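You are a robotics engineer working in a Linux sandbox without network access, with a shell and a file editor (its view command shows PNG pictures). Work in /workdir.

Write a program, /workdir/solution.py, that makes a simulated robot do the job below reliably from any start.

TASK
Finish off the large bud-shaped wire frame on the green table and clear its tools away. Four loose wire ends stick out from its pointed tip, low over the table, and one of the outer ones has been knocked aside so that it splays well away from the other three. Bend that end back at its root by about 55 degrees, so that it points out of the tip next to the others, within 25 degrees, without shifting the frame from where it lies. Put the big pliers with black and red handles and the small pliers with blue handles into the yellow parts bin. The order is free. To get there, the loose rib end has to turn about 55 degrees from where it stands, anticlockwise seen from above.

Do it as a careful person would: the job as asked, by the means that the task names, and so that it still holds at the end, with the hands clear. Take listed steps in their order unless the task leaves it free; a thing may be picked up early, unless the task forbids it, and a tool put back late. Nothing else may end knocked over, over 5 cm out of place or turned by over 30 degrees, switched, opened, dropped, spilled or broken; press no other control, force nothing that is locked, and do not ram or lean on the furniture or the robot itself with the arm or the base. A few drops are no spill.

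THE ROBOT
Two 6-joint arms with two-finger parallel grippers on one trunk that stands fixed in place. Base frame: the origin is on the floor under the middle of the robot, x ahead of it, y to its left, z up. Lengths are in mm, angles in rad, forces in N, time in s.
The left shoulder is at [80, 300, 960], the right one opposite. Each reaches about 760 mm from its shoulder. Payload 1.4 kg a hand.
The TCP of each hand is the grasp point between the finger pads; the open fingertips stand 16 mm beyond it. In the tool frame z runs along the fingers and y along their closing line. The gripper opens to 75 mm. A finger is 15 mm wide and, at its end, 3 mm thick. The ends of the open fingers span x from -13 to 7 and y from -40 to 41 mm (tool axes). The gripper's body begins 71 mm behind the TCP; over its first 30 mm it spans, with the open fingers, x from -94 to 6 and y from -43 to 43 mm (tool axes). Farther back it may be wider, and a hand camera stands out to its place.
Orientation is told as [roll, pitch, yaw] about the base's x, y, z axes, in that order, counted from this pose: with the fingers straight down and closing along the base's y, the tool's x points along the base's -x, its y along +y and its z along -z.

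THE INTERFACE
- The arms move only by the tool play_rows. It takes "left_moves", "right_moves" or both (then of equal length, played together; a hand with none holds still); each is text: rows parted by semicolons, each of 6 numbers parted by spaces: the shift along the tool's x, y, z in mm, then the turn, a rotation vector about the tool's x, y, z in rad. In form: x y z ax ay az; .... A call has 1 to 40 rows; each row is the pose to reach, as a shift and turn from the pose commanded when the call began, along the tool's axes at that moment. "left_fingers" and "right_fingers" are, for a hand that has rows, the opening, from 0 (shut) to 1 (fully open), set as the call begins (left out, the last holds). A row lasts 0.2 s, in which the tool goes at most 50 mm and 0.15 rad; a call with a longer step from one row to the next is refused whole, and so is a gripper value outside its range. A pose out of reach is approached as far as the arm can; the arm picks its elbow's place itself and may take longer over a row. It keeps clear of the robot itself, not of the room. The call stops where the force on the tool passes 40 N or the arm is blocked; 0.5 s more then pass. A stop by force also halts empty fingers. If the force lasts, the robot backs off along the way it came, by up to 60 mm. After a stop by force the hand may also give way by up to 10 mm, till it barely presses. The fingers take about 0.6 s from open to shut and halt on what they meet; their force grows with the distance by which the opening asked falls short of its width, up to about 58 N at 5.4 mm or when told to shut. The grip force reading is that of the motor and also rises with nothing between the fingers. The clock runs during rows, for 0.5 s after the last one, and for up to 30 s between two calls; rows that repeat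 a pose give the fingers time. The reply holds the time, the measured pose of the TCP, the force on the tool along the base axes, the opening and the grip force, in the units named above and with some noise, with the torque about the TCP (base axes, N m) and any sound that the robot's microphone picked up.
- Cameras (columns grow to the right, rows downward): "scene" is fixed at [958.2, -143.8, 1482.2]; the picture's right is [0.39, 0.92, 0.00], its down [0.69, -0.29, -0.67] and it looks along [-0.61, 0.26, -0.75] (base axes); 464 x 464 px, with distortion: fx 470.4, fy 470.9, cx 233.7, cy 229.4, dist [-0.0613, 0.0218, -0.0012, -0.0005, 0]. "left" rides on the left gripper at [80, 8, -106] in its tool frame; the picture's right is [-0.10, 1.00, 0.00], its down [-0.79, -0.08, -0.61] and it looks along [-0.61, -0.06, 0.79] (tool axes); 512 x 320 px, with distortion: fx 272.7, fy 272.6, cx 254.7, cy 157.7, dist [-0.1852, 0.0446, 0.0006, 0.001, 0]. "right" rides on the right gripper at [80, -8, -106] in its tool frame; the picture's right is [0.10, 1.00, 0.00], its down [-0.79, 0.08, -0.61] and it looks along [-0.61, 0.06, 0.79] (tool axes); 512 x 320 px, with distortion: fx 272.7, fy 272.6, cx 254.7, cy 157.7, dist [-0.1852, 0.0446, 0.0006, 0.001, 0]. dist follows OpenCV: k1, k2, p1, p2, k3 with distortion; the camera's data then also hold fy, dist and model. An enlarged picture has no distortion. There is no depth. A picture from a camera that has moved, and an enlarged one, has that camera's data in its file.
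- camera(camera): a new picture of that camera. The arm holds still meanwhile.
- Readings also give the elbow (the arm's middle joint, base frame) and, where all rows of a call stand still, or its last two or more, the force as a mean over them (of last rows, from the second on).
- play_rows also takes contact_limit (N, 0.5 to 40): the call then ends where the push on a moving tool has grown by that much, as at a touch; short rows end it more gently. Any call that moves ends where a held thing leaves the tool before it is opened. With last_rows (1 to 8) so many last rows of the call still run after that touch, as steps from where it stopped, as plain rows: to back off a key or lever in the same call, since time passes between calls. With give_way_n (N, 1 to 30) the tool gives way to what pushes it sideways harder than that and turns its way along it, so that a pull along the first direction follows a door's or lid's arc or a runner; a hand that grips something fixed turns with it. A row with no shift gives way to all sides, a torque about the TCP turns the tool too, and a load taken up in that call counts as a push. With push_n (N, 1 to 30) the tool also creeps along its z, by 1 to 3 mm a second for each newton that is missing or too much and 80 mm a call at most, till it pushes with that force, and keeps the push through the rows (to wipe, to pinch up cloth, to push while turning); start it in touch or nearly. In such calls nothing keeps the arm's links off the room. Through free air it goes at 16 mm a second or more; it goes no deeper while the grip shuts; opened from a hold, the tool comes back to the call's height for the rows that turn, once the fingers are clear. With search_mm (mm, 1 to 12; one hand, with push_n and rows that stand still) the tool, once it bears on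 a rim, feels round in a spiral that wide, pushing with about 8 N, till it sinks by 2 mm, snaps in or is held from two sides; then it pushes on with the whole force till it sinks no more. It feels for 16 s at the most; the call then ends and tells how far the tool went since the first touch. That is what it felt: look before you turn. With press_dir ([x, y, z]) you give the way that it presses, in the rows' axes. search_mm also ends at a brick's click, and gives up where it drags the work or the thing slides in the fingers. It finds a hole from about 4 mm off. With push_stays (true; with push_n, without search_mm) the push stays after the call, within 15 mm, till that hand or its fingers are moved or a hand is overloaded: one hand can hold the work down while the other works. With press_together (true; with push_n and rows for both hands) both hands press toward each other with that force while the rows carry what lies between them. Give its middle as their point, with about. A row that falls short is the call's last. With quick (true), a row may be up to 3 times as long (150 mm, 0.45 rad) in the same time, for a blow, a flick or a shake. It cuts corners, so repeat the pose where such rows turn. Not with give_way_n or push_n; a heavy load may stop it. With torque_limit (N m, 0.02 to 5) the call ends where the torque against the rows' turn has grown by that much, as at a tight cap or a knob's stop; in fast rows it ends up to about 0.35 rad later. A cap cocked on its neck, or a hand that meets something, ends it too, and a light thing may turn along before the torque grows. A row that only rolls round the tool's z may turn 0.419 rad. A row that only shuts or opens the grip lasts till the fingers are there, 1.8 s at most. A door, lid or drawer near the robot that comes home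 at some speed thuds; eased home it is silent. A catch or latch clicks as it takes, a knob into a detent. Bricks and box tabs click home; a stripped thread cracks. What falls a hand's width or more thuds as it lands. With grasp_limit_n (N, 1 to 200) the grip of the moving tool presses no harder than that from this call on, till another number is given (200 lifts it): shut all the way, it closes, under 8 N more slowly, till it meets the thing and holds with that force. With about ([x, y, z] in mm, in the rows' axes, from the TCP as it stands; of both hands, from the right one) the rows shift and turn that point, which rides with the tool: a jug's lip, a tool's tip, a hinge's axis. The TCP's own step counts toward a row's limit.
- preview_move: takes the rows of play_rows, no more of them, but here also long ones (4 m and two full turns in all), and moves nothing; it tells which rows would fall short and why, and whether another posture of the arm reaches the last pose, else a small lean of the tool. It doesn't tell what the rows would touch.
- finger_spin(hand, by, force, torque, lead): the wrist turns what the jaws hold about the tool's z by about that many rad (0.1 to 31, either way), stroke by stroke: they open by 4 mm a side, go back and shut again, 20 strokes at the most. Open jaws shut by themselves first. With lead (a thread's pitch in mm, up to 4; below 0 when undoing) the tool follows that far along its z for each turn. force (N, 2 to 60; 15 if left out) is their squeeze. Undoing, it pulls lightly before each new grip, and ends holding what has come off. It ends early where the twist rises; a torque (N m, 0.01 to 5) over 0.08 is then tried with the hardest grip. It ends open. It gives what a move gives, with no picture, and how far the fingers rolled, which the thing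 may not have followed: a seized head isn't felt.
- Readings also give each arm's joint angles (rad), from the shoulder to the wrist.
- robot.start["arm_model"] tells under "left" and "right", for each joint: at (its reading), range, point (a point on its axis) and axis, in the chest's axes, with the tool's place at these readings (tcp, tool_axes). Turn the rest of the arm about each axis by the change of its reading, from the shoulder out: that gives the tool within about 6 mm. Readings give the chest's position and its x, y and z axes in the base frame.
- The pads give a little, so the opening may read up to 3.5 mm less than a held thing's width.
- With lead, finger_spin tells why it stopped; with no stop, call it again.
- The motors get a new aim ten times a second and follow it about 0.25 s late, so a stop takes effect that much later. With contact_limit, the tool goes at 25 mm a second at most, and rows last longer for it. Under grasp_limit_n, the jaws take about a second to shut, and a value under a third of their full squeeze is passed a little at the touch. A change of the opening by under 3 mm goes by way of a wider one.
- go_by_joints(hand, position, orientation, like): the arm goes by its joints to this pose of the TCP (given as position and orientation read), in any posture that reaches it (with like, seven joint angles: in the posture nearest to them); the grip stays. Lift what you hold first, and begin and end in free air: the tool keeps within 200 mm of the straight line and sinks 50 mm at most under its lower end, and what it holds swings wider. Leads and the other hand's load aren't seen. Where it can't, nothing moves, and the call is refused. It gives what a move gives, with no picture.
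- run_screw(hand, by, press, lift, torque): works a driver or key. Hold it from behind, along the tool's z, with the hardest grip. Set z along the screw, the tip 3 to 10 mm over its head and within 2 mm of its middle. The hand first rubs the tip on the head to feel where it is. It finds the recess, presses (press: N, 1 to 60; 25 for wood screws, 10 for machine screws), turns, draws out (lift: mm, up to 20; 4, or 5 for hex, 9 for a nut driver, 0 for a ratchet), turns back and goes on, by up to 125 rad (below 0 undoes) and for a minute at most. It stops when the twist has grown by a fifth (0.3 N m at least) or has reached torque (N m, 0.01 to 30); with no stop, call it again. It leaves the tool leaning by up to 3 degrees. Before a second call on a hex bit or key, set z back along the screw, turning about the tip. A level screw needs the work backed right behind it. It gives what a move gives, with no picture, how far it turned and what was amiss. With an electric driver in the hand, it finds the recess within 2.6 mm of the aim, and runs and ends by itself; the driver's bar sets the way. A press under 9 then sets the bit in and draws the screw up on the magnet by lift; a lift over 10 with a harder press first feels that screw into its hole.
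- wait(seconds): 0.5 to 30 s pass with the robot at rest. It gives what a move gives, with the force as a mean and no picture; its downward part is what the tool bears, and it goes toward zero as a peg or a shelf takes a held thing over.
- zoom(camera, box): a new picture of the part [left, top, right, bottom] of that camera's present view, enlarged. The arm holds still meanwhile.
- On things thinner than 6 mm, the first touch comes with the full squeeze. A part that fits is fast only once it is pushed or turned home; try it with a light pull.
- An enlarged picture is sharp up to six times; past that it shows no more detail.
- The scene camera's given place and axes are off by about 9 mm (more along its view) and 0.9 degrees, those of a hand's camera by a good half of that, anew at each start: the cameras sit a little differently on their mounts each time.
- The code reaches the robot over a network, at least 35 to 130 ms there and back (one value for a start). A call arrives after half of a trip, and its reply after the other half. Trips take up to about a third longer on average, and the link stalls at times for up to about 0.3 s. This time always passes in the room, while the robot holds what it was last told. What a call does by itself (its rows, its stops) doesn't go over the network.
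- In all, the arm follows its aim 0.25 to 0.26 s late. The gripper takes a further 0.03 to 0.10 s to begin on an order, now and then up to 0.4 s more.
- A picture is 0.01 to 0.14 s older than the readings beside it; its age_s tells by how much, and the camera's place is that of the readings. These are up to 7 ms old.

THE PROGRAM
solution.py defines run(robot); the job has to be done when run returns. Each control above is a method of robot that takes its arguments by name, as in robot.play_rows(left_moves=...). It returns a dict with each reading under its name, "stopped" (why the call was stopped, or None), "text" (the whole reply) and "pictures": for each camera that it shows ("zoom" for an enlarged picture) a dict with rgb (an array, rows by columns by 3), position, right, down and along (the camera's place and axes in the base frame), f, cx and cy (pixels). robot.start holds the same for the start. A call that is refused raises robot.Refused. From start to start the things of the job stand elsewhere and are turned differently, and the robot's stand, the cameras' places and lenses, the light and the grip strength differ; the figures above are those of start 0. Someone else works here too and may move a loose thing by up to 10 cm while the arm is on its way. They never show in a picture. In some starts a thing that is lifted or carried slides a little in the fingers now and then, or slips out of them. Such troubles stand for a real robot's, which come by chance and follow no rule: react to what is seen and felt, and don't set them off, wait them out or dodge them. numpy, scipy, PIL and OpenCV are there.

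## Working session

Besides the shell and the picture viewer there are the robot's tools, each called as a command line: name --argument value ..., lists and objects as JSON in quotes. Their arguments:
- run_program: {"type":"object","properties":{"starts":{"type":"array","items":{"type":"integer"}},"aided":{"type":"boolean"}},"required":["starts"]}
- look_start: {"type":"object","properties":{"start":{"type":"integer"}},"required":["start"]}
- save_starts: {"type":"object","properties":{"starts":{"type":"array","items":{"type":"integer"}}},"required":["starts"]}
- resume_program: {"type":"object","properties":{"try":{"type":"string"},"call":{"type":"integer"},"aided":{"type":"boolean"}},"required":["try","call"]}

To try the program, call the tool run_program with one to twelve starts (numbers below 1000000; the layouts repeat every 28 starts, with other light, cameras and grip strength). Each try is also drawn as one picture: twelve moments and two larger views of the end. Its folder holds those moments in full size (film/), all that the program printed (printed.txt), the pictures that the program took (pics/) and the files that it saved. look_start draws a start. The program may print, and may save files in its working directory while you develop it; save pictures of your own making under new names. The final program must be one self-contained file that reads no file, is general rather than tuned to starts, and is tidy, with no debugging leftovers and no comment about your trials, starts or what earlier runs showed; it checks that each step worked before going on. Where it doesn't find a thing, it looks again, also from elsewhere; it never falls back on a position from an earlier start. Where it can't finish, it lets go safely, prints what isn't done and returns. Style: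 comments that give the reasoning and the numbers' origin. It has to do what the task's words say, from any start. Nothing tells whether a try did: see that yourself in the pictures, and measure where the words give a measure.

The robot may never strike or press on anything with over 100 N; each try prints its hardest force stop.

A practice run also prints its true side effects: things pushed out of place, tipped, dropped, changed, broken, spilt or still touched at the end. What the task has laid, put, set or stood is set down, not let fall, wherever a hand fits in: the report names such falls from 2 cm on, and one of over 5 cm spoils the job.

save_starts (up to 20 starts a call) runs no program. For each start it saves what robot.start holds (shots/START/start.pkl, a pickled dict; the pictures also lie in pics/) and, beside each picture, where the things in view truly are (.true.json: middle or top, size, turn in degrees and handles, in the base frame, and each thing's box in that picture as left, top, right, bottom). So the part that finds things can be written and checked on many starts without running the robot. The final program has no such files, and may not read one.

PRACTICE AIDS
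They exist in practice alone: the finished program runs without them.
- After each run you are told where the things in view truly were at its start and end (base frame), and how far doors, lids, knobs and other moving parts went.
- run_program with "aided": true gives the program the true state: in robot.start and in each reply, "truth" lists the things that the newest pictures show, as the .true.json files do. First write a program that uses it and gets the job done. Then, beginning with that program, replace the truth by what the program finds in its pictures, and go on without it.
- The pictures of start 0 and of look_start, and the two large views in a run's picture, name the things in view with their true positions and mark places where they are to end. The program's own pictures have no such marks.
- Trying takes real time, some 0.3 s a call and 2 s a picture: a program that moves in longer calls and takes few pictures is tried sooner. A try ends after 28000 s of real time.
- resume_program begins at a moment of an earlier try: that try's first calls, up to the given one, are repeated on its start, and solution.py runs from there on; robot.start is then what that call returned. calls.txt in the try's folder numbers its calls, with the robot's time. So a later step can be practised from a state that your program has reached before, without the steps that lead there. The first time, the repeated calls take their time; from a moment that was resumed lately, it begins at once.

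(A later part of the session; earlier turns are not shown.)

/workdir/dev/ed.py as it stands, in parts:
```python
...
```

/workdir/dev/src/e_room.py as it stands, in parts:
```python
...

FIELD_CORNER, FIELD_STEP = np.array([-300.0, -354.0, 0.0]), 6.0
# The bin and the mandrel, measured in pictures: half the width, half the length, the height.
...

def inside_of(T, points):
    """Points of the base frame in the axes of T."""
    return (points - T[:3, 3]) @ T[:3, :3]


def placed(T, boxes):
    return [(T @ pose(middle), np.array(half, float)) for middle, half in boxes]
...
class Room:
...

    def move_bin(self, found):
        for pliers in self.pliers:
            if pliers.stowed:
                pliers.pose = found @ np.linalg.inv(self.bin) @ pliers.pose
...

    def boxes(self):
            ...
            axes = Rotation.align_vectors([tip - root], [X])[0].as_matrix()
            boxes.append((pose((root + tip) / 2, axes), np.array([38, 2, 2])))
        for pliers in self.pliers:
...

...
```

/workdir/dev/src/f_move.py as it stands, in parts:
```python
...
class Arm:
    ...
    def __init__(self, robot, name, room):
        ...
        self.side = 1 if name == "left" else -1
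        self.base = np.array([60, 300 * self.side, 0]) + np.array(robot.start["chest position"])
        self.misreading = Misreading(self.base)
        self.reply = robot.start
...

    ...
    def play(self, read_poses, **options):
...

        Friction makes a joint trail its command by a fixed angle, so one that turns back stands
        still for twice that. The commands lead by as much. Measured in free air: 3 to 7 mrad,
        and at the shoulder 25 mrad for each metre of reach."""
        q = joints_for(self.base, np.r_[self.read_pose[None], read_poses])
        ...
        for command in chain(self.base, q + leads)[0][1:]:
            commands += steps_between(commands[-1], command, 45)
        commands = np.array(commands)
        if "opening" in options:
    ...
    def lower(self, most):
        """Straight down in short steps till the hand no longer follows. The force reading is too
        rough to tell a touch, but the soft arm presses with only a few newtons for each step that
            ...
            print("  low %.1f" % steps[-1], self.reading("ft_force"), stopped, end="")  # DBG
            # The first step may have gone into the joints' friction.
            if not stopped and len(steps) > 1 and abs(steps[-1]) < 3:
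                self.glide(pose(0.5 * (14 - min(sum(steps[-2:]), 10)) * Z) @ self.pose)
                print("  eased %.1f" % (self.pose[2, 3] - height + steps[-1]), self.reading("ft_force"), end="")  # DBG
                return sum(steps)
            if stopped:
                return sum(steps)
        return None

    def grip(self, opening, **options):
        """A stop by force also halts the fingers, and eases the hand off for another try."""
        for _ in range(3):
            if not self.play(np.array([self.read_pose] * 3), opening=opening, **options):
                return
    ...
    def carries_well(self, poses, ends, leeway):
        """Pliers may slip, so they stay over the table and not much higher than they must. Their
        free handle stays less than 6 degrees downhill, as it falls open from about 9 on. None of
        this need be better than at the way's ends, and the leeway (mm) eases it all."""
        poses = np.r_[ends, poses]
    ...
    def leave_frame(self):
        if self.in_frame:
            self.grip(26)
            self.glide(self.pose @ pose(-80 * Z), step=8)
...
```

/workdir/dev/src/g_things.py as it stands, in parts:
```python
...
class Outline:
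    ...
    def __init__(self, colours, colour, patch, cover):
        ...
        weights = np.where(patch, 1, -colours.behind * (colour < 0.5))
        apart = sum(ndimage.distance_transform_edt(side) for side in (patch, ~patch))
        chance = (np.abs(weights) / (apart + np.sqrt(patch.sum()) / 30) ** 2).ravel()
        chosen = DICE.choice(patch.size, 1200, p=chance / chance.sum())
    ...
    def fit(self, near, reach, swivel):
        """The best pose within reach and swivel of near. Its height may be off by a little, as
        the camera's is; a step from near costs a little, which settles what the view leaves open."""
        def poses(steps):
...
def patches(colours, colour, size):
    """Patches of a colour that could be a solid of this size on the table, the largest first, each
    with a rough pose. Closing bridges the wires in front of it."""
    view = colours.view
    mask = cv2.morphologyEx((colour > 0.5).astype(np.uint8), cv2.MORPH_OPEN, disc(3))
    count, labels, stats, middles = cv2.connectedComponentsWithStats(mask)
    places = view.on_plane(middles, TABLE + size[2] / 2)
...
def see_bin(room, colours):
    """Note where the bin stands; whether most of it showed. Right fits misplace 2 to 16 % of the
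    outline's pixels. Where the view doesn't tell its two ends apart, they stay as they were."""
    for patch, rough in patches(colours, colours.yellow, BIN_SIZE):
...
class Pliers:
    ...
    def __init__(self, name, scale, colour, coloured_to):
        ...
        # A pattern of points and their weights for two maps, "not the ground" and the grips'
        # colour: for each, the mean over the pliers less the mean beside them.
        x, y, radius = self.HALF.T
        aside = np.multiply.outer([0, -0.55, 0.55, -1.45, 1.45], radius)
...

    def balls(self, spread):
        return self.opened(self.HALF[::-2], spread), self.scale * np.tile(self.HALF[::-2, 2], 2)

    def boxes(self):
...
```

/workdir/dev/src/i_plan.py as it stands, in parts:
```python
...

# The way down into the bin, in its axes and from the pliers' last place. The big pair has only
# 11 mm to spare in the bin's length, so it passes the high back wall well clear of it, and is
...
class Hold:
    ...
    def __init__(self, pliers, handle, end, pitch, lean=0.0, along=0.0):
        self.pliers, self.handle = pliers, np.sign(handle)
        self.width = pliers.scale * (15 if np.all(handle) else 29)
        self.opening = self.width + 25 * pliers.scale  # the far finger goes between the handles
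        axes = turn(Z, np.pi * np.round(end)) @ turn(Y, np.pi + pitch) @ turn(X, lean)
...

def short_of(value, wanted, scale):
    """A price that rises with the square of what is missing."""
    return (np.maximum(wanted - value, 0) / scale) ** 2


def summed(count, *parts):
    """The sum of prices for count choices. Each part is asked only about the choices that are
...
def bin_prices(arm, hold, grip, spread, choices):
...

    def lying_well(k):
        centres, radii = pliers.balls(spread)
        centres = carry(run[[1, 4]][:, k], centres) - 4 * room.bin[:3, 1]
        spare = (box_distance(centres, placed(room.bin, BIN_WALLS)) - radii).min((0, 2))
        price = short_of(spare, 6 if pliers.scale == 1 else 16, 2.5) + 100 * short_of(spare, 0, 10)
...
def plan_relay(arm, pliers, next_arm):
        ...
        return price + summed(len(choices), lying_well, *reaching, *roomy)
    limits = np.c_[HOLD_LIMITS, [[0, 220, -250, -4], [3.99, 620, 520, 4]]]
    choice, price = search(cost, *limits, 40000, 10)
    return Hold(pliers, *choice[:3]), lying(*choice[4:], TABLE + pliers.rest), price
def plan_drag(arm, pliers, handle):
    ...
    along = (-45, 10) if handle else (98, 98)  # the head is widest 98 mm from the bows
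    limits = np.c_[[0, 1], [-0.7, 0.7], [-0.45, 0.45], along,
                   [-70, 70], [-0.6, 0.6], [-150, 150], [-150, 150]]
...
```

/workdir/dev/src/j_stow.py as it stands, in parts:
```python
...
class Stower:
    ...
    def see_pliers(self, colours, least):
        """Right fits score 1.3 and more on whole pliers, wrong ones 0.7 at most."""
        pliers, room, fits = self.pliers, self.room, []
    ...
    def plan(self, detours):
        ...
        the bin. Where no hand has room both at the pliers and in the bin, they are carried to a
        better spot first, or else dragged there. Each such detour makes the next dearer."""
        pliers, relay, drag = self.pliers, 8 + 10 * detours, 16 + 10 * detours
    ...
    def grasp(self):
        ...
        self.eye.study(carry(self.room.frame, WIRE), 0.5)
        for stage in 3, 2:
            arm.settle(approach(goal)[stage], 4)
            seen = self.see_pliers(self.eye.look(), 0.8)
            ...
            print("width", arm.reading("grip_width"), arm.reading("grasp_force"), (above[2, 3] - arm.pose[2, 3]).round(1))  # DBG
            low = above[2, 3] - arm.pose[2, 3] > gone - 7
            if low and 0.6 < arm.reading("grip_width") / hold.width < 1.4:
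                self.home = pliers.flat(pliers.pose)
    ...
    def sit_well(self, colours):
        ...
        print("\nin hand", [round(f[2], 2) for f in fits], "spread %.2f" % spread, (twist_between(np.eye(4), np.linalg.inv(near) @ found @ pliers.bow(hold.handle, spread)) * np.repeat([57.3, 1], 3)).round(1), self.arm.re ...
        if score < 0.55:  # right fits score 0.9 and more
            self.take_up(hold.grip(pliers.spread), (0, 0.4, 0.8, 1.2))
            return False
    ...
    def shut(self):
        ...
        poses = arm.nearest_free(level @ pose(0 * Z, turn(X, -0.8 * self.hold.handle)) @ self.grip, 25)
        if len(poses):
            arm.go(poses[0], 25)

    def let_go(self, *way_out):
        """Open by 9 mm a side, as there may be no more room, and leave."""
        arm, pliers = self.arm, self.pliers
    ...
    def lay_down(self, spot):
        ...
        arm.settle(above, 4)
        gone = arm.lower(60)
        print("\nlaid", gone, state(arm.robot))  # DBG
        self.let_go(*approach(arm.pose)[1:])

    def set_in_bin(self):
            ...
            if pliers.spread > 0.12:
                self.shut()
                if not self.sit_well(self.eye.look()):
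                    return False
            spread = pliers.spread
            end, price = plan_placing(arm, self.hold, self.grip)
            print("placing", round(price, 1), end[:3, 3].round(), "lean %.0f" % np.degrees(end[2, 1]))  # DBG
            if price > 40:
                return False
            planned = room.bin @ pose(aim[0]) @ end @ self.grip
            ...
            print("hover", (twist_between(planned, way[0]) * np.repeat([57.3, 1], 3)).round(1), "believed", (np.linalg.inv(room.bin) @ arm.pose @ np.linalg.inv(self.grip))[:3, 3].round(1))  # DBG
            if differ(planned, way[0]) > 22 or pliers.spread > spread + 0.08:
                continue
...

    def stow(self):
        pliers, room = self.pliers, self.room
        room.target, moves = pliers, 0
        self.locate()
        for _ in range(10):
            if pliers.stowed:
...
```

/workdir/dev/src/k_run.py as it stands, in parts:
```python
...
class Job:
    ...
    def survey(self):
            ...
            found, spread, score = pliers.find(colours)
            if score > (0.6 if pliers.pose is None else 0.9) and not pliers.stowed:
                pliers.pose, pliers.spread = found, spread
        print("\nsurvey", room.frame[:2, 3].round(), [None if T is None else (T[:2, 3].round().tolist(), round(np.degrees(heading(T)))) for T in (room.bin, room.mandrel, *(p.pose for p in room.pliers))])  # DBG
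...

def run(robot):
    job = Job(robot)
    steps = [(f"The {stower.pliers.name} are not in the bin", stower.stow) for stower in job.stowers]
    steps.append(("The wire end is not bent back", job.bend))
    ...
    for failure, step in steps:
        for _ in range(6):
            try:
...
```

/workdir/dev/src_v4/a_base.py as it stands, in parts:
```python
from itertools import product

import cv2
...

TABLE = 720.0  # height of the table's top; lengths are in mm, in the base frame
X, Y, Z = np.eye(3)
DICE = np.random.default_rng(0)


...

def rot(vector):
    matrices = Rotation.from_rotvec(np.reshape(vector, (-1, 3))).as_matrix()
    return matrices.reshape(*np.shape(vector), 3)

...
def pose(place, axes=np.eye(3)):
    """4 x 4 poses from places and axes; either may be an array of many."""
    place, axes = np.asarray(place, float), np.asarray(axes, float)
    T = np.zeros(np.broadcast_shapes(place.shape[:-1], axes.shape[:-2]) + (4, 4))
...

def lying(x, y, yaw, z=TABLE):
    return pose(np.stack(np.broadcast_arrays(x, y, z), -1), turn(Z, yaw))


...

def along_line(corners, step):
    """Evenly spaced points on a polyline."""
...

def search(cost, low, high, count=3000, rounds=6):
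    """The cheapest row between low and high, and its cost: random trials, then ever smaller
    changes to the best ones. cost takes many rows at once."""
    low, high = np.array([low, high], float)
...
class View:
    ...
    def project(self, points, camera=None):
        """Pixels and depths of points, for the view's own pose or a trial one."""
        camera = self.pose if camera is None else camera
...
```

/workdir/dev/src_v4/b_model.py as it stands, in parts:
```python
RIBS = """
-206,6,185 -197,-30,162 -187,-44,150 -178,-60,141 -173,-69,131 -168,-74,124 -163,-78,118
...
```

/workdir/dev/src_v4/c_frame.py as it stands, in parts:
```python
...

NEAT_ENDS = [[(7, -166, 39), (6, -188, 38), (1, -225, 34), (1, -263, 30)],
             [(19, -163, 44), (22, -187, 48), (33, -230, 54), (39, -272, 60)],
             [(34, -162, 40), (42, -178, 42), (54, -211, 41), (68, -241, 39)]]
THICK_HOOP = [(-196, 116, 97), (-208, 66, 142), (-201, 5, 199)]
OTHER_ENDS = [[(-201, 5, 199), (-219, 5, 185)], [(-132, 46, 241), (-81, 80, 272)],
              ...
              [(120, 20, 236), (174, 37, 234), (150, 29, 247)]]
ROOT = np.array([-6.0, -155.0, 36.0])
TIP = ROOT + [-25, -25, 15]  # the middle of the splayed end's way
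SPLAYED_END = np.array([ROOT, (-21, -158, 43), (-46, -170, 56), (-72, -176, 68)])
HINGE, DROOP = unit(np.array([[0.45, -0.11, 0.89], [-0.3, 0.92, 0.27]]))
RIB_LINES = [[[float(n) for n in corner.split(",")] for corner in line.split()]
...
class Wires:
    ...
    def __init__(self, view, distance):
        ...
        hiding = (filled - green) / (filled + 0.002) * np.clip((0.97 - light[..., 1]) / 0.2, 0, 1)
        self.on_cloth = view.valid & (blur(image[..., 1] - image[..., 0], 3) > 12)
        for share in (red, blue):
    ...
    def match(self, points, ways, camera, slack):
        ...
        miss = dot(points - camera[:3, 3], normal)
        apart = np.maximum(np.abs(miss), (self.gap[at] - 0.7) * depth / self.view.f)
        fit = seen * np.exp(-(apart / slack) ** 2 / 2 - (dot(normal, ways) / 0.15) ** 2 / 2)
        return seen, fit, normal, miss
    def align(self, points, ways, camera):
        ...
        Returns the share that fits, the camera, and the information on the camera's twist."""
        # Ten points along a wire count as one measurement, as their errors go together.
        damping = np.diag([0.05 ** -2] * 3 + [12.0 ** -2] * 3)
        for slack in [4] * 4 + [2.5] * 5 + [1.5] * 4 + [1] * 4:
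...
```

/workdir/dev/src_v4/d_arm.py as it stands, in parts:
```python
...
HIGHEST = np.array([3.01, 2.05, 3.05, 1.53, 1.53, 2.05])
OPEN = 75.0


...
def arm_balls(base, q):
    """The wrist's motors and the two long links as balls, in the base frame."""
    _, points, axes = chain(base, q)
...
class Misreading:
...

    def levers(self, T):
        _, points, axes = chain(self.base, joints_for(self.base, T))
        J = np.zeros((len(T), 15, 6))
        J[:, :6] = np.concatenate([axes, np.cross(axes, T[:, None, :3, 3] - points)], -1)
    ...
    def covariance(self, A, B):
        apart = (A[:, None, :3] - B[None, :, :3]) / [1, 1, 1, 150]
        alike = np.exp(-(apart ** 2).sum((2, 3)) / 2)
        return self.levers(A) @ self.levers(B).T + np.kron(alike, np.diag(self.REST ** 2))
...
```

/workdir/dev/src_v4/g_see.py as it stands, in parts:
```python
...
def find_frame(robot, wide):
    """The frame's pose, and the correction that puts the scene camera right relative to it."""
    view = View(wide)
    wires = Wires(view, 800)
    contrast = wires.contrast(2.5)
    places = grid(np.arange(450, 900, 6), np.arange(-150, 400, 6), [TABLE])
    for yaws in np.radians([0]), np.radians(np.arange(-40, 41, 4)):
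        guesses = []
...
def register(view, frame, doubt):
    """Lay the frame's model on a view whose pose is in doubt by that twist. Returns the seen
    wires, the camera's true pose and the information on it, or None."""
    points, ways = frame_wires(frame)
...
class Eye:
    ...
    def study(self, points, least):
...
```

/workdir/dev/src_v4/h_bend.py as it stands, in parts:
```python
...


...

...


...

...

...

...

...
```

View /workdir/viz/a.png

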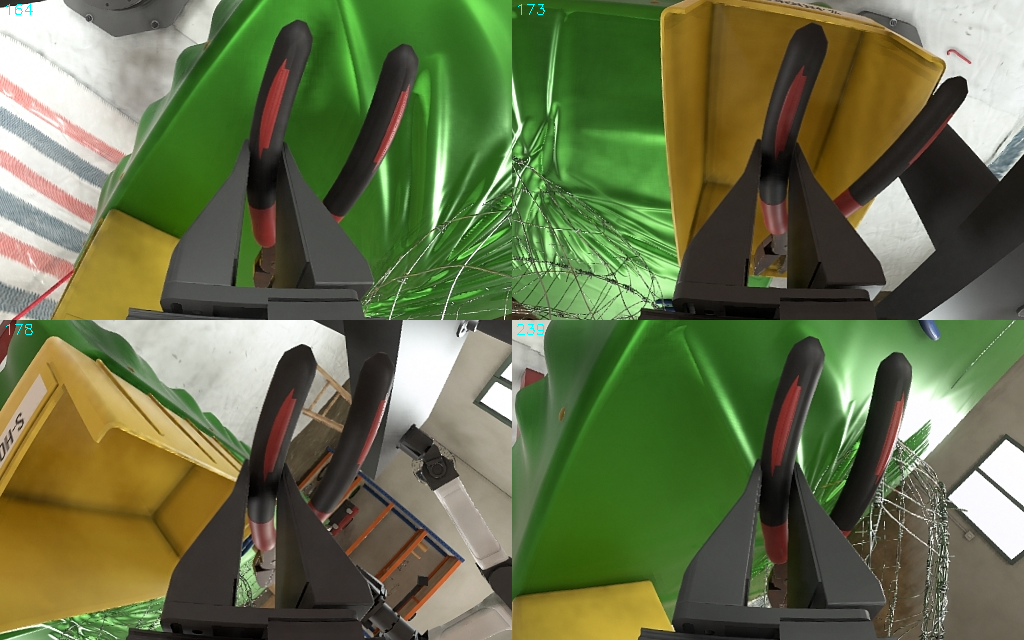

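```bash
cd /workdir/dev; python3 - <<'E'
from ed import sub
sub('j_stow.py','''        if score < 0.55:  # right fits score 0.9 and more
''','''        # With half of them hidden, about 1 is the most that they score, and half of that against
        # a dark ground. If the picture doesn't tell, the arm reckons with any swing.
        if score < (0.45 if best < 2 else 0.7):
''')
sub('j_stow.py','''        if len(poses):
            arm.go(poses[0], 25)

''','''        if len(poses):
            arm.go(poses[0], 25)
            self.pliers.spread = 0.05  # the look over the bin checks it

''')
sub('j_stow.py','''                self.shut()
                if not self.sit_well(self.eye.look()):
                    return False
''','''                self.shut()
''')
sub('k_run.py','for _ in range(6):','for _ in range(10):')
E
cat > final.sh <<'E'
#!/bin/bash
# the final file: the sources without their debugging lines
cd /workdir/dev; cat src/*.py | grep -v '# DBG' > ../solution.py; python3 -m py_compile ../solution.py && wc -l ../solution.py
awk 'length>100{print FILENAME":"FNR": "length}' ../solution.py | wc -l
E
chmod +x final.sh; for f in src/*.py; do grep -v '# DBG' $f | awk -v f=$f 'length>100{print f": "$0}'; done | cut -c1-150; ls /workdir/dev | tr '\n' ' '
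```

```text
src/d_arm.py:     motor, bracket = grid([-44], [0], [-105, -125, -145]), grid(np.linspace(-10, 70, 7), [0], [-120])
src/f_move.py:         return np.all([value[2:] < max(*value[:2] + 15, most) + leeway for value, most in limits], 0)
src/f_move.py:             needed = np.minimum(share * margin, (clear - 0.2 * np.abs(clear) - 2 + 0.12 * gone).min(1))
src/g_things.py:         the camera's is; a step from near costs a little, which settles what the view leaves open."""
src/g_things.py:             return self.misfit(poses(steps)) + 1e-3 * np.abs(steps[:, :3]) @ [4 / reach, 4 / reach, 1]
src/h_bend.py:             against[able] += short_of(from_neat_ends(arm.room.frame, poses[:, able], choices[able, 3]), 13, 1.5)
src/h_bend.py:     plans = [search(cost, [-0.7, 0, -0.7, least, 0, 0, 0], [0.7, 1.4, 0.7, most, 14, 1.4, 1.4], 3000, 8)
src/h_bend.py:         """Find the end's shape in the sights, at most that much less or more turned than thought."""
src/h_bend.py:         """Look from two sides; where possible from earlier stands, as the arm is well known there."""
src/h_bend.py:         entry, first, *push, last, away = stroke_poses(room.frame, room.end, sweep, choice, steps)[0][:, 0]
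src/i_plan.py:             reaching, roomy = table_prices(arm, pliers.pose @ hold.grip(pliers.spread), hold.opening)
src/i_plan.py:             on_way = short_of(gaps[1], np.minimum(gaps[0], 15), 2) + short_of(gaps[2:].min(0), 15, 3)
src/j_stow.py:         poses = arm.nearest_free(level @ pose(0 * Z, turn(X, -0.8 * self.hold.handle)) @ self.grip, 25)
src/j_stow.py:         """Pliers that hang from the fingers touch with their jaws first, and swing up about them."""
src/k_run.py:         self.room.pliers = [Pliers("big pliers", 1.0, "red", -5), Pliers("blue pliers", 0.8, "blue", -110)]
src/k_run.py:         for radius, swing, height in (None,) * 3, (330, 0.3, 1000), (230, -0.6, 1060), (250, 0.5, 1100):
src/k_run.py:                 arm.glide(pose([*(arm.base + radius * axes[:, 0])[:2], height], axes @ turn(Y, np.pi)))
src/k_run.py:     steps = [(f"The {stower.pliers.name} are not in the bin", stower.stow) for stower in job.stowers]
P1.npy P2.npy P3.npy P4.npy P5.npy Pall.npy build.sh cands.pkl e1.py e2.py e3.py ed.py errfit.py fake.py final.sh h_bend_old.py handshape.py lg.sh lib0.py lines.pkl load.py mont.py montage.py reach.py rec1.py rec10.py rec11.py rec12.py rec13.py rec2.py rec3.py rec4.py rec5.py rec6.py rec7.py rec8.py rec9.py src src_old src_v2 src_v3 src_v4 t.py t_bb.py t_bend.py t_bend2.py t_bend3.py t_bend4.py t_bend5.py t_bin.py t_bn.py t_bn2.py t_ctl.py t_dr.py t_edge.py t_f.py t_f2.py t_fb.py t_fb2.py t_fg.py t_fg2.py t_fi.py t_fp.py t_fr.py t_fr2.py t_fr3.py t_fr4.py t_h.py t_ih.py t_kin.py t_lay.py t_lim.py t_log.py t_man.py t_mv.py t_o.py t_ov.py t_ov2.py t_ov3.py t_pin.py t_pl.py t_plan.py t_pp.py t_pt.py t_q.py t_scene.py t_sf.py t_sh.py t_tab.py t_v.py tab.py tab2.py tab3.py tips1.py v1.py votes.npz wm.py x1.py x10.py x11.py x12.py x13.py x14.py x2.py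 x3.py x4.py x5.py x6.py x7.py x8.py x9.py xlib.py 
```

```bash
cd /workdir/dev; head -c 700 rec13.py; echo; echo ...; head -c 600 tips1.py; echo; python3 - <<'E'
from ed import sub
import re
# ---- a_base
sub('a_base.py','from itertools import product\n','''"""Put both pairs of pliers into the parts bin, and bend the frame's splayed wire end back.

The arms are soft, and a hand lies up to 6 degrees off its readings, so nothing is done by the
readings alone. The wire frame is the landmark. The scene camera finds it by a model of its wires,
and each look at it with a hand's camera tells where that hand truly is. Bin, mandrel and pliers
are found by laying their outlines on maps of their colours. Holds and ways are planned among
these things, with hand, arm and load taken as sets of balls.

Each pair of pliers is taken by one handle and set down on the bin's floor. Then the left hand holds
the frame by a hoop, while the right one pushes the wire end round its root with the flat of a
finger, and measures from two sides how far it has turned. After any trouble the hands let go
safely, the table is surveyed anew, and the step is tried again.

Lengths are in mm and angles in rad. Poses are 4 x 4 matrices, in the base frame unless it is said
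otherwise. A twist is a rotation vector followed by a shift.
"""

from itertools import product
''')
sub('a_base.py',"TABLE = 720.0  # height of the table's top; lengths are in mm, in the base frame","TABLE = 720.0  # height of the table's top, measured by touching it")
sub('a_base.py','DICE = np.random.default_rng(0)\n','DICE = np.random.default_rng(0)  # for the searches; seeded, so that they can be repeated\n')
sub('a_base.py','''def rot(vector):
''','''def rot(vector):
    """Rotation matrices from rotation vectors. Most helpers here take one item or an array."""
''')
sub('a_base.py','''    """4 x 4 poses from places and axes; either may be an array of many."""
''','')
sub('a_base.py','''def lying(x, y, yaw, z=TABLE):
''','''def lying(x, y, yaw, z=TABLE):
    """The pose of a level thing."""
''')
sub('a_base.py','''def along_line(''','''def inside_of(T, points):
    """Points of the base frame in the axes of T."""
    return (points - T[:3, 3]) @ T[:3, :3]


def along_line(''')
sub('e_room.py','''def inside_of(T, points):
    """Points of the base frame in the axes of T."""
    return (points - T[:3, 3]) @ T[:3, :3]


''','')
sub('a_base.py','''def search(cost''','''def short_of(value, wanted, scale):
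    """A price that rises with the square of what is missing, and is 1 for scale."""
    return (np.maximum(wanted - value, 0) / scale) ** 2


def search(cost''')
sub('i_plan.py','''def short_of(value, wanted, scale):
    """A price that rises with the square of what is missing."""
    return (np.maximum(wanted - value, 0) / scale) ** 2


''','')
sub('a_base.py','''random trials, then ever smaller
    changes to the best ones. cost takes many rows at once."""''','''random rows, then ever smaller
    changes to the best 20. cost takes many rows at once."""''')
s=open('src/a_base.py').read().replace('trials','rows').replace('a trial one','another'); open('src/a_base.py','w').write(s)
# ---- b_model
sub('b_model.py','RIBS = """','''

# ---------------------------------------------------------------- the wire frame

# The frame's own axes sit on the table under its middle, with z up and its pointed tip towards -y.
# Its ribs and hoops, triangulated from pictures of it from many sides: the corners x,y,z of each
# wire, and a semicolon between two wires.
RIBS = """''')
# ---- c_frame
sub('c_frame.py','''NEAT_ENDS = [''','''# The three ends at the tip that are in their places.
NEAT_ENDS = [''')
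sub('c_frame.py','''THICK_HOOP = [''','''# Parts that only count as obstacles: the hoop on the near side, and the ends that stick out.
THICK_HOOP = [''')
sub('c_frame.py','''ROOT = np.array([-6.0, -155.0, 36.0])
TIP = ROOT + [-25, -25, 15]  # the middle of the splayed end's way
SPLAYED_END = np.array([ROOT, (-21, -158, 43), (-46, -170, 56), (-72, -176, 68)])
HINGE,''','''# The splayed end as it is found: its root, two kinks and its tip.
ROOT = np.array([-6.0, -155.0, 36.0])
SPLAYED_END = np.array([ROOT, (-21, -158, 43), (-46, -170, 56), (-72, -176, 68)])
TIP = ROOT + [-25, -25, 15]  # the middle of the space that it sweeps
# It turns about the normal of the frame's skin at its root, and droops about a line across it.
HINGE,''')
sub('c_frame.py','''        self.on_cloth = view.valid''','''        # Only where the ground is green can a wire be told from it.
        self.on_cloth = view.valid''')
sub('c_frame.py','''        apart = np.maximum(np.abs(miss), (self.gap[at] - 0.7) * depth / self.view.f)
        fit = seen * np.exp(-(apart / slack) ** 2 / 2 - (dot(normal, ways) / 0.15) ** 2 / 2)''','''        # Past a wire's end the gap counts, less the 0.7 px of its rounding. Directions have to
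        # agree within about 0.15 rad, or any crossing wire would do.
        off = np.maximum(np.abs(miss), (self.gap[at] - 0.7) * depth / self.view.f)
        fit = seen * np.exp(-(off / slack) ** 2 / 2 - (dot(normal, ways) / 0.15) ** 2 / 2)''')
sub('c_frame.py','''        # Ten points along a wire count as one measurement, as their errors go together.
''','''        # Ten points along a wire count as one measurement, as their errors go together. Steps are
        # damped to the size of the camera's likely error, and a few points make no good share.
''')
# ---- d_arm
sub('d_arm.py','''    motor, bracket = grid([-44], [0], [-105, -125, -145]), grid(np.linspace(-10, 70, 7), [0], [-120])
    parts = [(finger, 1, 0.5), (finger * [1, -1, 1], 1, -0.5), (body, 11, 0), (motor, 33, 0),
             ([(-82, 0, -104)], 19, 0), (bracket, 10, 0), (grid([88], [-16, 0, 16], [-116]), 17, 0)]''','''    motor = grid([-44], [0], [-105, -125, -145])
    bracket, camera = grid(np.linspace(-10, 70, 7), [0], [-120]), grid([88], [-16, 0, 16], [-116])
    parts = [(finger, 1, 0.5), (finger * [1, -1, 1], 1, -0.5), (body, 11, 0), (motor, 33, 0),
             ([(-82, 0, -104)], 19, 0), (bracket, 10, 0), (camera, 17, 0)]''')
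sub('d_arm.py','OPEN = 75.0\n','OPEN = 75.0  # the gripper\'s full opening\n')
sub('d_arm.py','''"""The wrist's motors and the two long links as balls, in the base frame."""''','''"""The wrist's motors and the two long links as balls, measured in pictures of the arm."""''')
sub('d_arm.py','''    def levers(self, T):
''','''    def levers(self, T):
        """The twist at each pose for each of the 15 offsets at its usual size."""
''')
sub('d_arm.py','''        apart = (A[:, None, :3] - B[None, :, :3]) / [1, 1, 1, 150]
        alike = np.exp(-(apart ** 2).sum((2, 3)) / 2)''','''        """The smooth rest is alike within about 150 mm and 0.7 rad."""
        gaps = (A[:, None, :3] - B[None, :, :3]) / [1, 1, 1, 150]
        alike = np.exp(-(gaps ** 2).sum((2, 3)) / 2)''')
# ---- e_room
sub('e_room.py','''FIELD_CORNER, FIELD_STEP''','''# A table of distances from the frame, in its axes, with a value every 6 mm.
FIELD_CORNER, FIELD_STEP''')
sub('e_room.py','''    def move_bin(self, found):
''','''    def move_bin(self, found):
        """What lies in the bin goes with it."""
''')
sub('e_room.py','''np.array([38, 2, 2])))''','''np.array([38, 2, 2])))  # 76 mm long''')
# ---- f_move
sub('f_move.py','''        self.base = np.array([60, 300 * self.side, 0]) + np.array(robot.start["chest position"])
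''','''        # The first joint's axis lies SHOULDER_OUT behind the shoulder at [80, 300].
        self.base = np.array([60, 300 * self.side, 0]) + np.array(robot.start["chest position"])
''')
sub('f_move.py','''        stands still for twice that. The commands lead by as much. Measured in free air: 3 to 7 mrad,''' if 0 else '''        still for twice that. The commands lead by as much. Measured in free air: 3 to 7 mrad,
        and at the shoulder 25 mrad for each metre of reach."""''','''        still for twice that. The commands lead by as much. In free air that angle measures 3 to
        7 mrad, and at the shoulder 25 mrad for each metre of reach."""''')
sub('f_move.py','''steps_between(commands[-1], command, 45)
''','''steps_between(commands[-1], command, 45)  # a row may go 50 mm, 0.15 rad
''')
sub('f_move.py','''            # The first step may have gone into the joints' friction.
            if not stopped and len(steps) > 1 and abs(steps[-1]) < 3:
                self.glide(pose(0.5 * (14 - min(sum(steps[-2:]), 10)) * Z) @ self.pose)
                print("  eased %.1f" % (self.pose[2, 3] - height + steps[-1]), self.reading("ft_force"), end="")  # DBG
                return sum(steps)
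            if stopped:
                return sum(steps)
''','''            if stopped:
                return sum(steps)
            # A first step that falls short may only have gone into the joints' friction.
            if len(steps) > 1 and abs(steps[-1]) < 3:
                self.glide(pose(0.5 * (14 - min(sum(steps[-2:]), 10)) * Z) @ self.pose)
                print("  eased %.1f" % (self.pose[2, 3] - height + steps[-1]), self.reading("ft_force"), end="")  # DBG
                return sum(steps)
''')
sub('f_move.py','''Straight down in short steps till''','''Straight down in steps of 7 mm till''')
sub('f_move.py','''        """Pliers may slip, so they stay over the table and not much higher than they must. Their
        free handle stays less than 6 degrees downhill, as it falls open from about 9 on. None of
        this need be better than at the way's ends, and the leeway (mm) eases it all."""''','''        """Pliers may slip, so they stay over the table, not much higher than the bin's rim calls
        for, and under a hand that points down. Their free handle stays less than 6 degrees
        downhill, as it falls open from about 9 on. All four are told in mm. None need be better
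        than at the way's ends, and the leeway eases them all."""''')
sub('f_move.py','''        return np.all([value[2:] < max(*value[:2] + 15, most) + leeway for value, most in limits], 0)''','''        return np.all([value[2:] < max(*value[:2] + 15, most) + leeway
                       for value, most in limits], 0)''')
sub('f_move.py','''            needed = np.minimum(share * margin, (clear - 0.2 * np.abs(clear) - 2 + 0.12 * gone).min(1))
            good = self.clearance(poses) > needed
''','''            near_ends = (clear - 0.2 * np.abs(clear) - 2 + 0.12 * gone).min(1)
            good = self.clearance(poses) > np.minimum(share * margin, near_ends)
''')
sub('f_move.py','''        if self.in_frame:
''','''        """Open no wider than the frame's meshes, and back out along the fingers."""
        if self.in_frame:
''')
# ---- g_see
sub('g_see.py','''    """The frame's pose, and the correction that puts the scene camera right relative to it."""
''','''    """The frame's pose, and the correction that puts the scene camera right relative to it.

    Its model slides over the table, first square to the robot, then turned by up to 40 degrees.
    The best places are checked in an enlarged picture. There about 0.4 of the model meets a wire,
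    as the rest is hidden or lost in highlights; by chance it is less than half of that."""
''')
sub('g_see.py','''    wires, the camera's true pose and the information on it, or None."""''','''    wires, the camera's true pose and the information on it, or None. The wires are so alike that
    the alignment needs a close start, so it gets several, from rolls of up to 6 degrees."""''')
sub('g_see.py','''        if surprise @ np.linalg.solve(doubt + noise, surprise) > 60:
            return None  # so far from all that is known that the model lies on the wrong wires
''','''        # This sum of six squares should be about 6. Ten times that means the wrong wires.
        if surprise @ np.linalg.solve(doubt + noise, surprise) > 60:
            return None
''')
sub('g_see.py','''self.knows_fingers = share > 0.45
''','''self.knows_fingers = share > 0.45  # about half of the outline has to meet an edge
''')
sub('g_see.py','''        """Two studies of the side of the frame that is nearest to this arm; from afar, as the hand
        may be off by some centimetres at first."""''','''        """Two studies of the side of the frame that is nearest to this arm; from afar, and with a
        wide margin, as the hand may be off by some centimetres at first."""''')
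# ---- g_things
sub('g_things.py','''        """The best pose within reach and swivel of near. Its height may be off by a little, as
        the camera's is; a step from near costs a little, which settles what the view leaves open."""''','''        """The best pose within reach and swivel of near. Its height may be off by 12 mm, as the
        camera's is. A step from near costs a little, which settles what the view leaves open."""''')
sub('g_things.py','''            return self.misfit(poses(steps)) + 1e-3 * np.abs(steps[:, :3]) @ [4 / reach, 4 / reach, 1]''','''            stray = np.abs(steps[:, :3]) @ [4 / reach, 4 / reach, 1]
            return self.misfit(poses(steps)) + stray / 1000''')
sub('g_things.py','''        apart = sum(ndimage.distance_transform_edt(side) for side in (patch, ~patch))
        chance = (np.abs(weights) / (apart + np.sqrt(patch.sum()) / 30) ** 2).ravel()''','''        from_edge = sum(ndimage.distance_transform_edt(side) for side in (patch, ~patch))
        chance = (np.abs(weights) / (from_edge + np.sqrt(patch.sum()) / 30) ** 2).ravel()''')
sub('g_things.py','''with a rough pose. Closing bridges the wires in front of it."""''','''with a rough pose. One that covers 15 % of the solid's side gathers the smaller ones near it."""''')
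sub('g_things.py','''    """Note where the bin stands; whether most of it showed. Right fits misplace 2 to 16 % of the
    outline's pixels. Where the view doesn't tell its two ends apart, they stay as they were."""''','''    """Note where the bin stands; whether most of it showed. It isn't quite a box, so up to a fifth
    of the outline's pixels may misfit. Where the view doesn't tell its two ends apart, they stay
    as they were."""''')
sub('g_things.py','''        # colour: for each, the mean over the pliers less the mean beside them.
''','''        # colour: for each, the mean over the pliers less the mean beside and beyond them.
''')
sub('g_things.py','''    def balls(self, spread):
''','''    def balls(self, spread):
        """Centres and radii."""
''')
E
grep -n "" src/g_things.py | sed -n '75,82p'
```

```text
exec(open('/workdir/dev/load.py').read())
def V(d):
    v=View.__new__(View); v.__dict__.update(d); return v
views=[]
for run in('021_start0','021_start13'):
    out,T,C=pickle.load(open(f'/workdir/runs/{run}/pics.pkl','rb'))
    for tag,d,cam in out:
        if tag=='rim':
            v=V(d); im=blur(v.rgb,0.8); g=(im[...,1]-(im[...,0]+im[...,2])/2)/(im[...,1]+8)
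            grey=np.clip((0.3-g)/0.2,0,1); big=cv2.morphologyEx((g<0.12).astype(np.uint8),cv2.MORPH_OPEN,disc(25)); ok=1-cv2.dilate(big,disc(7))
            views.append((v,cam,grey*ok,ok.astype(np.float32))); print(cam[:3,3])
xs,ys,zs=np.arange(-235,-120,1.5),np.arange(-130,160,1.5),np.arange(40,270,1.5)
vol=np.zeros((len(xs),len(
...
import sys; sys.path.insert(0,'/workdir/dev')
from lib0 import *
import glob
np.set_printoptions(suppress=True,precision=1,linewidth=150)
def sat(rgb):
    im=cv2.GaussianBlur(rgb.astype(np.float32),(0,0),0.6)
    return (im[...,1]-im[...,2])/(im[...,1]+10)
ims=[]
for f in sorted(glob.glob('/workdir/runs/00[67]*/log.pkl')):
    L=pickle.load(open(f,'rb'))
    for h in('right','left'):
        P=[r['pictures'][h] for r in L if h in r.get('pictures',{})]
        if len(P)<4: continue
        S=np.max([sat(p['rgb']) for p in P],0)
        M=(S<0.3).astype(np.uint8); M[:90]=0
        M=cv2.morphol
75:            return near @ lying(*steps.T[:2], steps[:, 3], steps[:, 2])
76:
77:        def cost(steps):
78:            stray = np.abs(steps[:, :3]) @ [4 / reach, 4 / reach, 1]
79:            return self.misfit(poses(steps)) + stray / 1000
80:        limits = np.array([reach, reach, 12, swivel])
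81:        step = search(cost, -limits, limits, 4000, 10)[0]
82:        return poses(step[None])[0], self.misfit(poses(step[None]))[0]
```

```bash
cd /workdir/dev; python3 - <<'E'
from ed import sub
# ---- h_bend
sub('h_bend.py','''HOOP, HOOP_WAY =''','''# Where the left hand takes the thick hoop, between two ribs, and the hoop's direction there.
HOOP, HOOP_WAY =''')
sub('h_bend.py','''def pad_axes(shape):''','''def finger_thickness(z):
    """It grows from under 3 mm at the tip, which is at z = 16 in the tool's axes."""
    return 6 - 0.21 * z


def pad_axes(shape):''')
sub('h_bend.py','''    """Lay the +y finger's pad against the wire, its middle that deep along it from the tip. For
    each of the tool's axes: the TCP's place if the fingers were shut, and the gap that the wire
    takes up."""''','''    """Lay the +y finger's pad against the wire, its middle that deep along it from the tip; of shut
    fingers it is the other one's back. For each of the tool's axes: the TCP's place if the
    fingers were shut, and the gap that the wire takes up."""''')
sub('h_bend.py','''    y = y + shut[:, None] * (6 - 0.21 * z)
    y = np.where((x < 6) & (z < 17) & (x > z - 24), y, np.nan)
''','''    y = y + shut[:, None] * finger_thickness(z)
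    y = np.where((x < 6) & (z < 17) & (x > z - 24), y, np.nan)  # within the pad's three edges
''')
sub('h_bend.py','''    slant to it half way, the gap, the depth, and the ways in and out. Gives the poses (one in
    free air at either end), and what speaks against each choice."""''','''    slant to it half way, the gap, the depth, and the ways in and out. Gives the poses, with one
    32 mm off in free air at either end, and what speaks against each choice: a push more than
    30 degrees askew, from which the wire would slide off, less than 10 mm to spare on either side
    of it, or less than 10 mm of depth, as the hand may be off by half of that."""''')
sub('h_bend.py','''    against = (askew / 0.55) ** 4 + (np.maximum(20 - spare, 0) / 3.5) ** 2 + ((10 - depth) / 5) ** 2
''','''    against = (askew / 0.55) ** 4 + short_of(spare, 20, 3.5) + ((10 - depth) / 5) ** 2
''')
sub('h_bend.py','''    return np.max([x - 6, z - 16, 0.7 * (z - 26 - x), -y, y - 6 + 0.21 * z], 0).min((0, 2))
''','''    outside = x - 6, z - 16, 0.7 * (z - 26 - x), -y, y - finger_thickness(z)
    return np.max(outside, 0).min((0, 2))
''')
sub('h_bend.py','''def plan_stroke(arm, shape, sweep):
    def cost(choices):
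        poses, against = stroke_poses(arm.room.frame, shape, sweep, choices, 3)
''','''def plan_stroke(arm, shape, sweep):
    """The best choice for stroke_poses, with the fingers shut or on both sides of the wire, and its
    price. The tip is close to the table, the bin and the arm's limits, so room is scarce: the arm
    is to have 22 mm of it, and the fingers 13 from the other ends."""
    frame = arm.room.frame

    def cost(choices):
        poses, against = stroke_poses(frame, shape, sweep, choices, 3)
''')
sub('h_bend.py','''            room[able] = arm.roominess(poses[:, able], choices[able, 3]).min(0)
            against[able] += 8 * np.maximum(0.3 - arm.reach(poses[:, able]).min(0), 0)
            against[able] += short_of(from_neat_ends(arm.room.frame, poses[:, able], choices[able, 3]), 13, 1.5)
        return against + (np.maximum(22 - room, 0) / 4) ** 2
    plans = [search(cost, [-0.7, 0, -0.7, least, 0, 0, 0], [0.7, 1.4, 0.7, most, 14, 1.4, 1.4], 3000, 8)
             for least, most in ((0, 0), (14, 50))]
''','''            poses, gaps = poses[:, able], choices[able, 3]
            room[able] = arm.roominess(poses, gaps).min(0)
            against[able] += 8 * np.maximum(0.3 - arm.reach(poses).min(0), 0)
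            against[able] += short_of(from_neat_ends(frame, poses, gaps), 13, 1.5)
        return against + short_of(room, 22, 4)
    plans = [search(cost, [-0.7, 0, -0.7, least, 0, 0, 0], [0.7, 1.4, 0.7, most, 14, 1.4, 1.4],
                    3000, 8) for least, most in ((0, 0), (14, 50))]
''')
sub('h_bend.py','''    by the length that it shows, and not at all in front of a rib or where the cloth is hidden."""''','''    by the length that it shows, and not at all in front of a rib or where the cloth is hidden.
    A quarter of a fit is taken as chance, and the kinks rather stay as they usually are."""''')
sub('h_bend.py','''    def hold(self):
        arm, grip = self.arm, self.grip
''','''    def hold(self):
        """Come in by three halts, each with a look that corrects the arm."""
        arm, grip = self.arm, self.grip
''')
sub('h_bend.py','''        arm.grip(0, grasp_limit_n=15)
''','''        arm.grip(0, grasp_limit_n=15)  # gently: the hoop only has to stay between the pads
''')
sub('h_bend.py','''"""Find the end's shape in the sights, at most that much less or more turned than thought."""''','''"""Find the end's shape in the sights, turned at most that much less or more than before."""''')
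sub('h_bend.py','''"""Look from two sides; where possible from earlier stands, as the arm is well known there."""''','''"""Look from two sides; if possible from the last stands, as the arm is well known there."""''')
sub('h_bend.py','''        choice, price, sweep = min(plans, key=lambda plan: plan[1] + 4 * left / plan[2])
''','''        choice, price, sweep = min(plans, key=lambda plan: plan[1] + 4 * left / plan[2])  # 4 each
''' if 0 else '''        # Each stroke that it takes is priced at 4; a price of 60 means no room at all.
        choice, price, sweep = min(plans, key=lambda plan: plan[1] + 4 * left / plan[2])
''')
sub('h_bend.py','''        entry, first, *push, last, away = stroke_poses(room.frame, room.end, sweep, choice, steps)[0][:, 0]
''','''        poses = stroke_poses(room.frame, room.end, sweep, choice, steps)[0][:, 0]
        entry, first, *push, last, away = poses
''')
sub('h_bend.py','''        if apart(arm.pose, first) < 8:
''','''        if apart(arm.pose, first) < 8:  # or else the fingers have landed on something
''')
sub('h_bend.py','''    def bend(self, holder):
''','''    def bend(self, holder):
        """Measure and push by turns. The first look allows for any turn from -0.2 to 1.3."""
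''')
# ---- i_plan
sub('i_plan.py','''# The way down into the bin,''','''# Plans are compared by a price: about 1 for each thing that is a little worse than wanted.

# The way down into the bin,''')
sub('i_plan.py','''        self.width = pliers.scale * (15 if np.all(handle) else 29)
''','''        self.width = pliers.scale * (15 if np.all(handle) else 29)  # of a handle, of the head
''')
sub('i_plan.py','''    def lying_well(k):
        centres, radii = pliers.balls(spread)
''','''    def lying_well(k):
        """Clear of the walls, with the back one counted 4 mm farther off, and nearly level."""
        centres, radii = pliers.balls(spread)
''')
sub('i_plan.py','''            reaching, roomy = table_prices(arm, pliers.pose @ hold.grip(pliers.spread), hold.opening)
''','''            hands = pliers.pose @ hold.grip(pliers.spread)
            reaching, roomy = table_prices(arm, hands, hold.opening)
''')
sub('i_plan.py','''    limits = np.c_[HOLD_LIMITS, [[0, 220, -250, -4], [3.99, 620, 520, 4]]]
''','''    # After the hold come which of the four holds follows, and the spot's x, y and heading.
    limits = np.c_[HOLD_LIMITS, [[0, 220, -250, -4], [3.99, 620, 520, 4]]]
''')
sub('i_plan.py','''            on_way = short_of(gaps[1], np.minimum(gaps[0], 15), 2) + short_of(gaps[2:].min(0), 15, 3)
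            on_way += short_of(-room.beyond_table(way[2, k, :3, 3]), 30, 12)
            return short_of(above, 100, 15) + short_of(-beyond, 30, 12) + on_way
''','''            drawing = short_of(gaps[1], np.minimum(gaps[0], 15), 2)
            drawing += short_of(-room.beyond_table(way[2, k, :3, 3]), 30, 12)
            return (drawing + short_of(gaps[2:].min(0), 15, 3) + short_of(above, 100, 15)
                    + short_of(-beyond, 30, 12))
''')
sub('i_plan.py','''    limits = np.c_[[0, 1], [-0.7, 0.7]''','''    # After the hold come how far they are drawn, and their turn and shift from there.
    limits = np.c_[[0, 1], [-0.7, 0.7]''')
# ---- j_stow
sub('j_stow.py','''        """Right fits score 1.3 and more on whole pliers, wrong ones 0.7 at most."""''','''        """Whether they show; they are sought where they were first. Whole pliers score about 1.5,
        and 1 behind the fingers; what is merely dark or of their colour scores about 0.6."""''')
sub('j_stow.py','''        better spot first, or else dragged there. Each such detour makes the next dearer."""''','''        better spot first, or else dragged there. Each such detour makes the next dearer, so that
        they come to an end. A price of 90 means no room at all (see room_price)."""''')
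sub('j_stow.py','''        for stage in 3, 2:
''','''        for stage in 3, 2:  # a look from 90 mm and one from 50; if they have moved, plan anew
''')
sub('j_stow.py','''            low = above[2, 3] - arm.pose[2, 3] > gone - 7
''','''            low = above[2, 3] - arm.pose[2, 3] > gone - 7  # not backed off by a stop
''')
sub('j_stow.py','''        poses = arm.nearest_free(level @ pose(0 * Z, turn(X, -0.8 * self.hold.handle)) @ self.grip, 25)
''','''        tilted = level @ pose(0 * Z, turn(X, -0.8 * self.hold.handle))
        poses = arm.nearest_free(tilted @ self.grip, 25)
''')
sub('j_stow.py','''"""Pliers that hang from the fingers touch with their jaws first, and swing up about them."""''','''"""Pliers that hang from the fingers touch with their jaws first, and swing about those."""''')
sub('j_stow.py','''            if price > 40:
''','''            if price > 40:  # as they sit now, they or the hand would meet a wall
''')
sub('j_stow.py','''            if differ(planned, way[0]) > 22 or''','''            # After more than a small correction, look again from the new place.
            if differ(planned, way[0]) > 22 or''')
sub('j_stow.py','''    def stow(self):
''','''    def stow(self):
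        """They only count as stowed once a picture shows them lying in the bin."""
''')
# ---- k_run
sub('k_run.py','''        self.room.pliers = [Pliers("big pliers", 1.0, "red", -5), Pliers("blue pliers", 0.8, "blue", -110)]
''','''        # The big pair goes first, as it needs the whole length of the bin's floor.
        self.room.pliers = [Pliers("big pliers", 1.0, "red", -5),
                            Pliers("blue pliers", 0.8, "blue", -110)]
''')
sub('k_run.py','''        for radius, swing, height in (None,) * 3, (330, 0.3, 1000), (230, -0.6, 1060), (250, 0.5, 1100):
            for arm in room.arms if radius else []:
                axes = turn(Z, swing * arm.side)
                arm.glide(pose([*(arm.base + radius * axes[:, 0])[:2], height], axes @ turn(Y, np.pi)))
''','''        # The hands' distance from the shoulders, their swing outwards, and their height.
        for aside in None, (330, 0.3, 1000), (230, -0.6, 1060), (250, 0.5, 1100):
            for arm in room.arms if aside else []:
                radius, swing, height = aside
                at_shoulder = lying(*arm.base[:2], swing * arm.side, height)
                arm.glide(at_shoulder @ pose(radius * X, turn(Y, np.pi)))
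''')
sub('k_run.py','''            if score > (0.6 if pliers.pose is None else 0.9) and not pliers.stowed:
''','''            # They are small in this picture; this is only a hint of where to look first.
            if score > (0.6 if pliers.pose is None else 0.9) and not pliers.stowed:
''')
sub('k_run.py','''    steps = [(f"The {stower.pliers.name} are not in the bin", stower.stow) for stower in job.stowers]
''','''    steps = [(f"The {each.pliers.name} are not in the bin", each.stow) for each in job.stowers]
''')
sub('k_run.py','''def run(robot):
''','''def run(robot):
    """Each step gets ten goes, as pliers may slip several times in a row."""
''')
E
./final.sh; awk 'length>100{print FNR": "$0}' ../solution.py; grep -n -i -E "\b(run|runs|trial|trials|start|starts|try|tries|earlier|debug)\b" ../solution.py | grep -E '#|"""' | cut -c1-140
```

```text
2221 ../solution.py
0
392:# Read off robot.start["arm_model"]: a turning base, three joints in the arm's upright plane,
539:# The bin's front, at -y, is low between two lips, and a ledge runs inside its back.
827:        """A stop by force also halts the fingers, and eases the hand off for another try."""
951:    the alignment needs a close start, so it gets several, from rolls of up to 6 degrees."""
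1083:        least dip (rad), and from 0.5 rad aside of all earlier ones."""
1596:        """The soft arm falls behind by some 25 mm before the wire yields, so each call starts
1673:    """For runs of hand poses (first axis): joints near their limits."""
1679:    """For runs of hand poses: less room than wanted for the fingers and for the rest of the arm.
2064:                for _ in range(2):  # the first try may go into the joints' friction
```

```bash
cd /workdir/dev; python3 - <<'E'
from ed import sub
sub('a_base.py',"# height of the table's top, measured by touching it","# the measured height of the table's top")
sub('i_plan.py','For runs of hand poses (first axis)','For series of hand poses (first axis)')
sub('i_plan.py','For runs of hand poses: less room than wanted for the fingers and for the rest of the arm.\n    No room','For series of hand poses: less room than wanted for the fingers and the rest of the arm.\n    No room')
E
./final.sh; cat > lint.py <<'E'
import ast,builtins,re,symtable
src=open('/workdir/solution.py').read(); t=ast.parse(src)
top=symtable.symtable(src,'s','exec'); defined={s.get_name() for s in top.get_symbols() if s.is_assigned() or s.is_imported() or s.is_namespace()}
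def walk(tb):
    for s in tb.get_symbols():
        if s.is_global() and s.is_referenced() and s.get_name() not in defined and not hasattr(builtins,s.get_name()): print('undefined',s.get_name(),tb.get_name())
        if tb.get_type()=='function' and s.is_local() and not s.is_referenced() and not s.get_name().startswith(('_','.')) and not any(s.get_name() in [x.get_name() for x in c.get_symbols()] for c in tb.get_children()): print('unused local',s.get_name(),tb.get_name())
    for c in tb.get_children(): walk(c)
walk(top)
names=defined|{n.name for n in ast.walk(t) if isinstance(n,ast.FunctionDef)}|{n.attr for n in ast.walk(t) if isinstance(n,ast.Attribute) and isinstance(n.ctx,ast.Store)}
for n in names:
    if len(re.findall(r'\b%s\b'%n,src))<2: print('unused',n)
print([l for l in src.splitlines() if 'print(' in l or 'open(' in l])
E
python3 lint.py
```

```text
2221 ../solution.py
0
unused local at along_line
unused local step wire_points
unused local across arm_balls
unused local out arm_balls
unused local down arm_balls
unused local T placed
unused local leeway carries_well
unused local step go
unused local count patches
unused local pixels find
unused local cost plan_stroke
unused local centres take_up
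unused local radii take_up
unused local colours sit_well
unused local near sit_well
unused local gone lay_down
['                print(f"Trouble: {trouble}.")', '                print(f"Trouble: {trouble}.")', '            print(f"NOT DONE: {failure}.")']
```

```bash
cd /workdir/dev; python3 - <<'E'
from ed import sub
sub('g_things.py','count, labels, stats, middles','_, labels, stats, middles')
sub('j_stow.py','''        gone = arm.lower(60)
        print("\\nlaid", gone, state(arm.robot))  # DBG
''','''        if arm.lower(60) is None:
            raise Trouble(f"there is no table under the {pliers.name}")
        print("\\nlaid", state(arm.robot))  # DBG
''')
E
./final.sh; cp ../solution.py final_v1.py; md5sum ../solution.py
```

```text
2222 ../solution.py
0
0d193eb0f6355ec8a70fa8fe9b6620ce  ../solution.py
```

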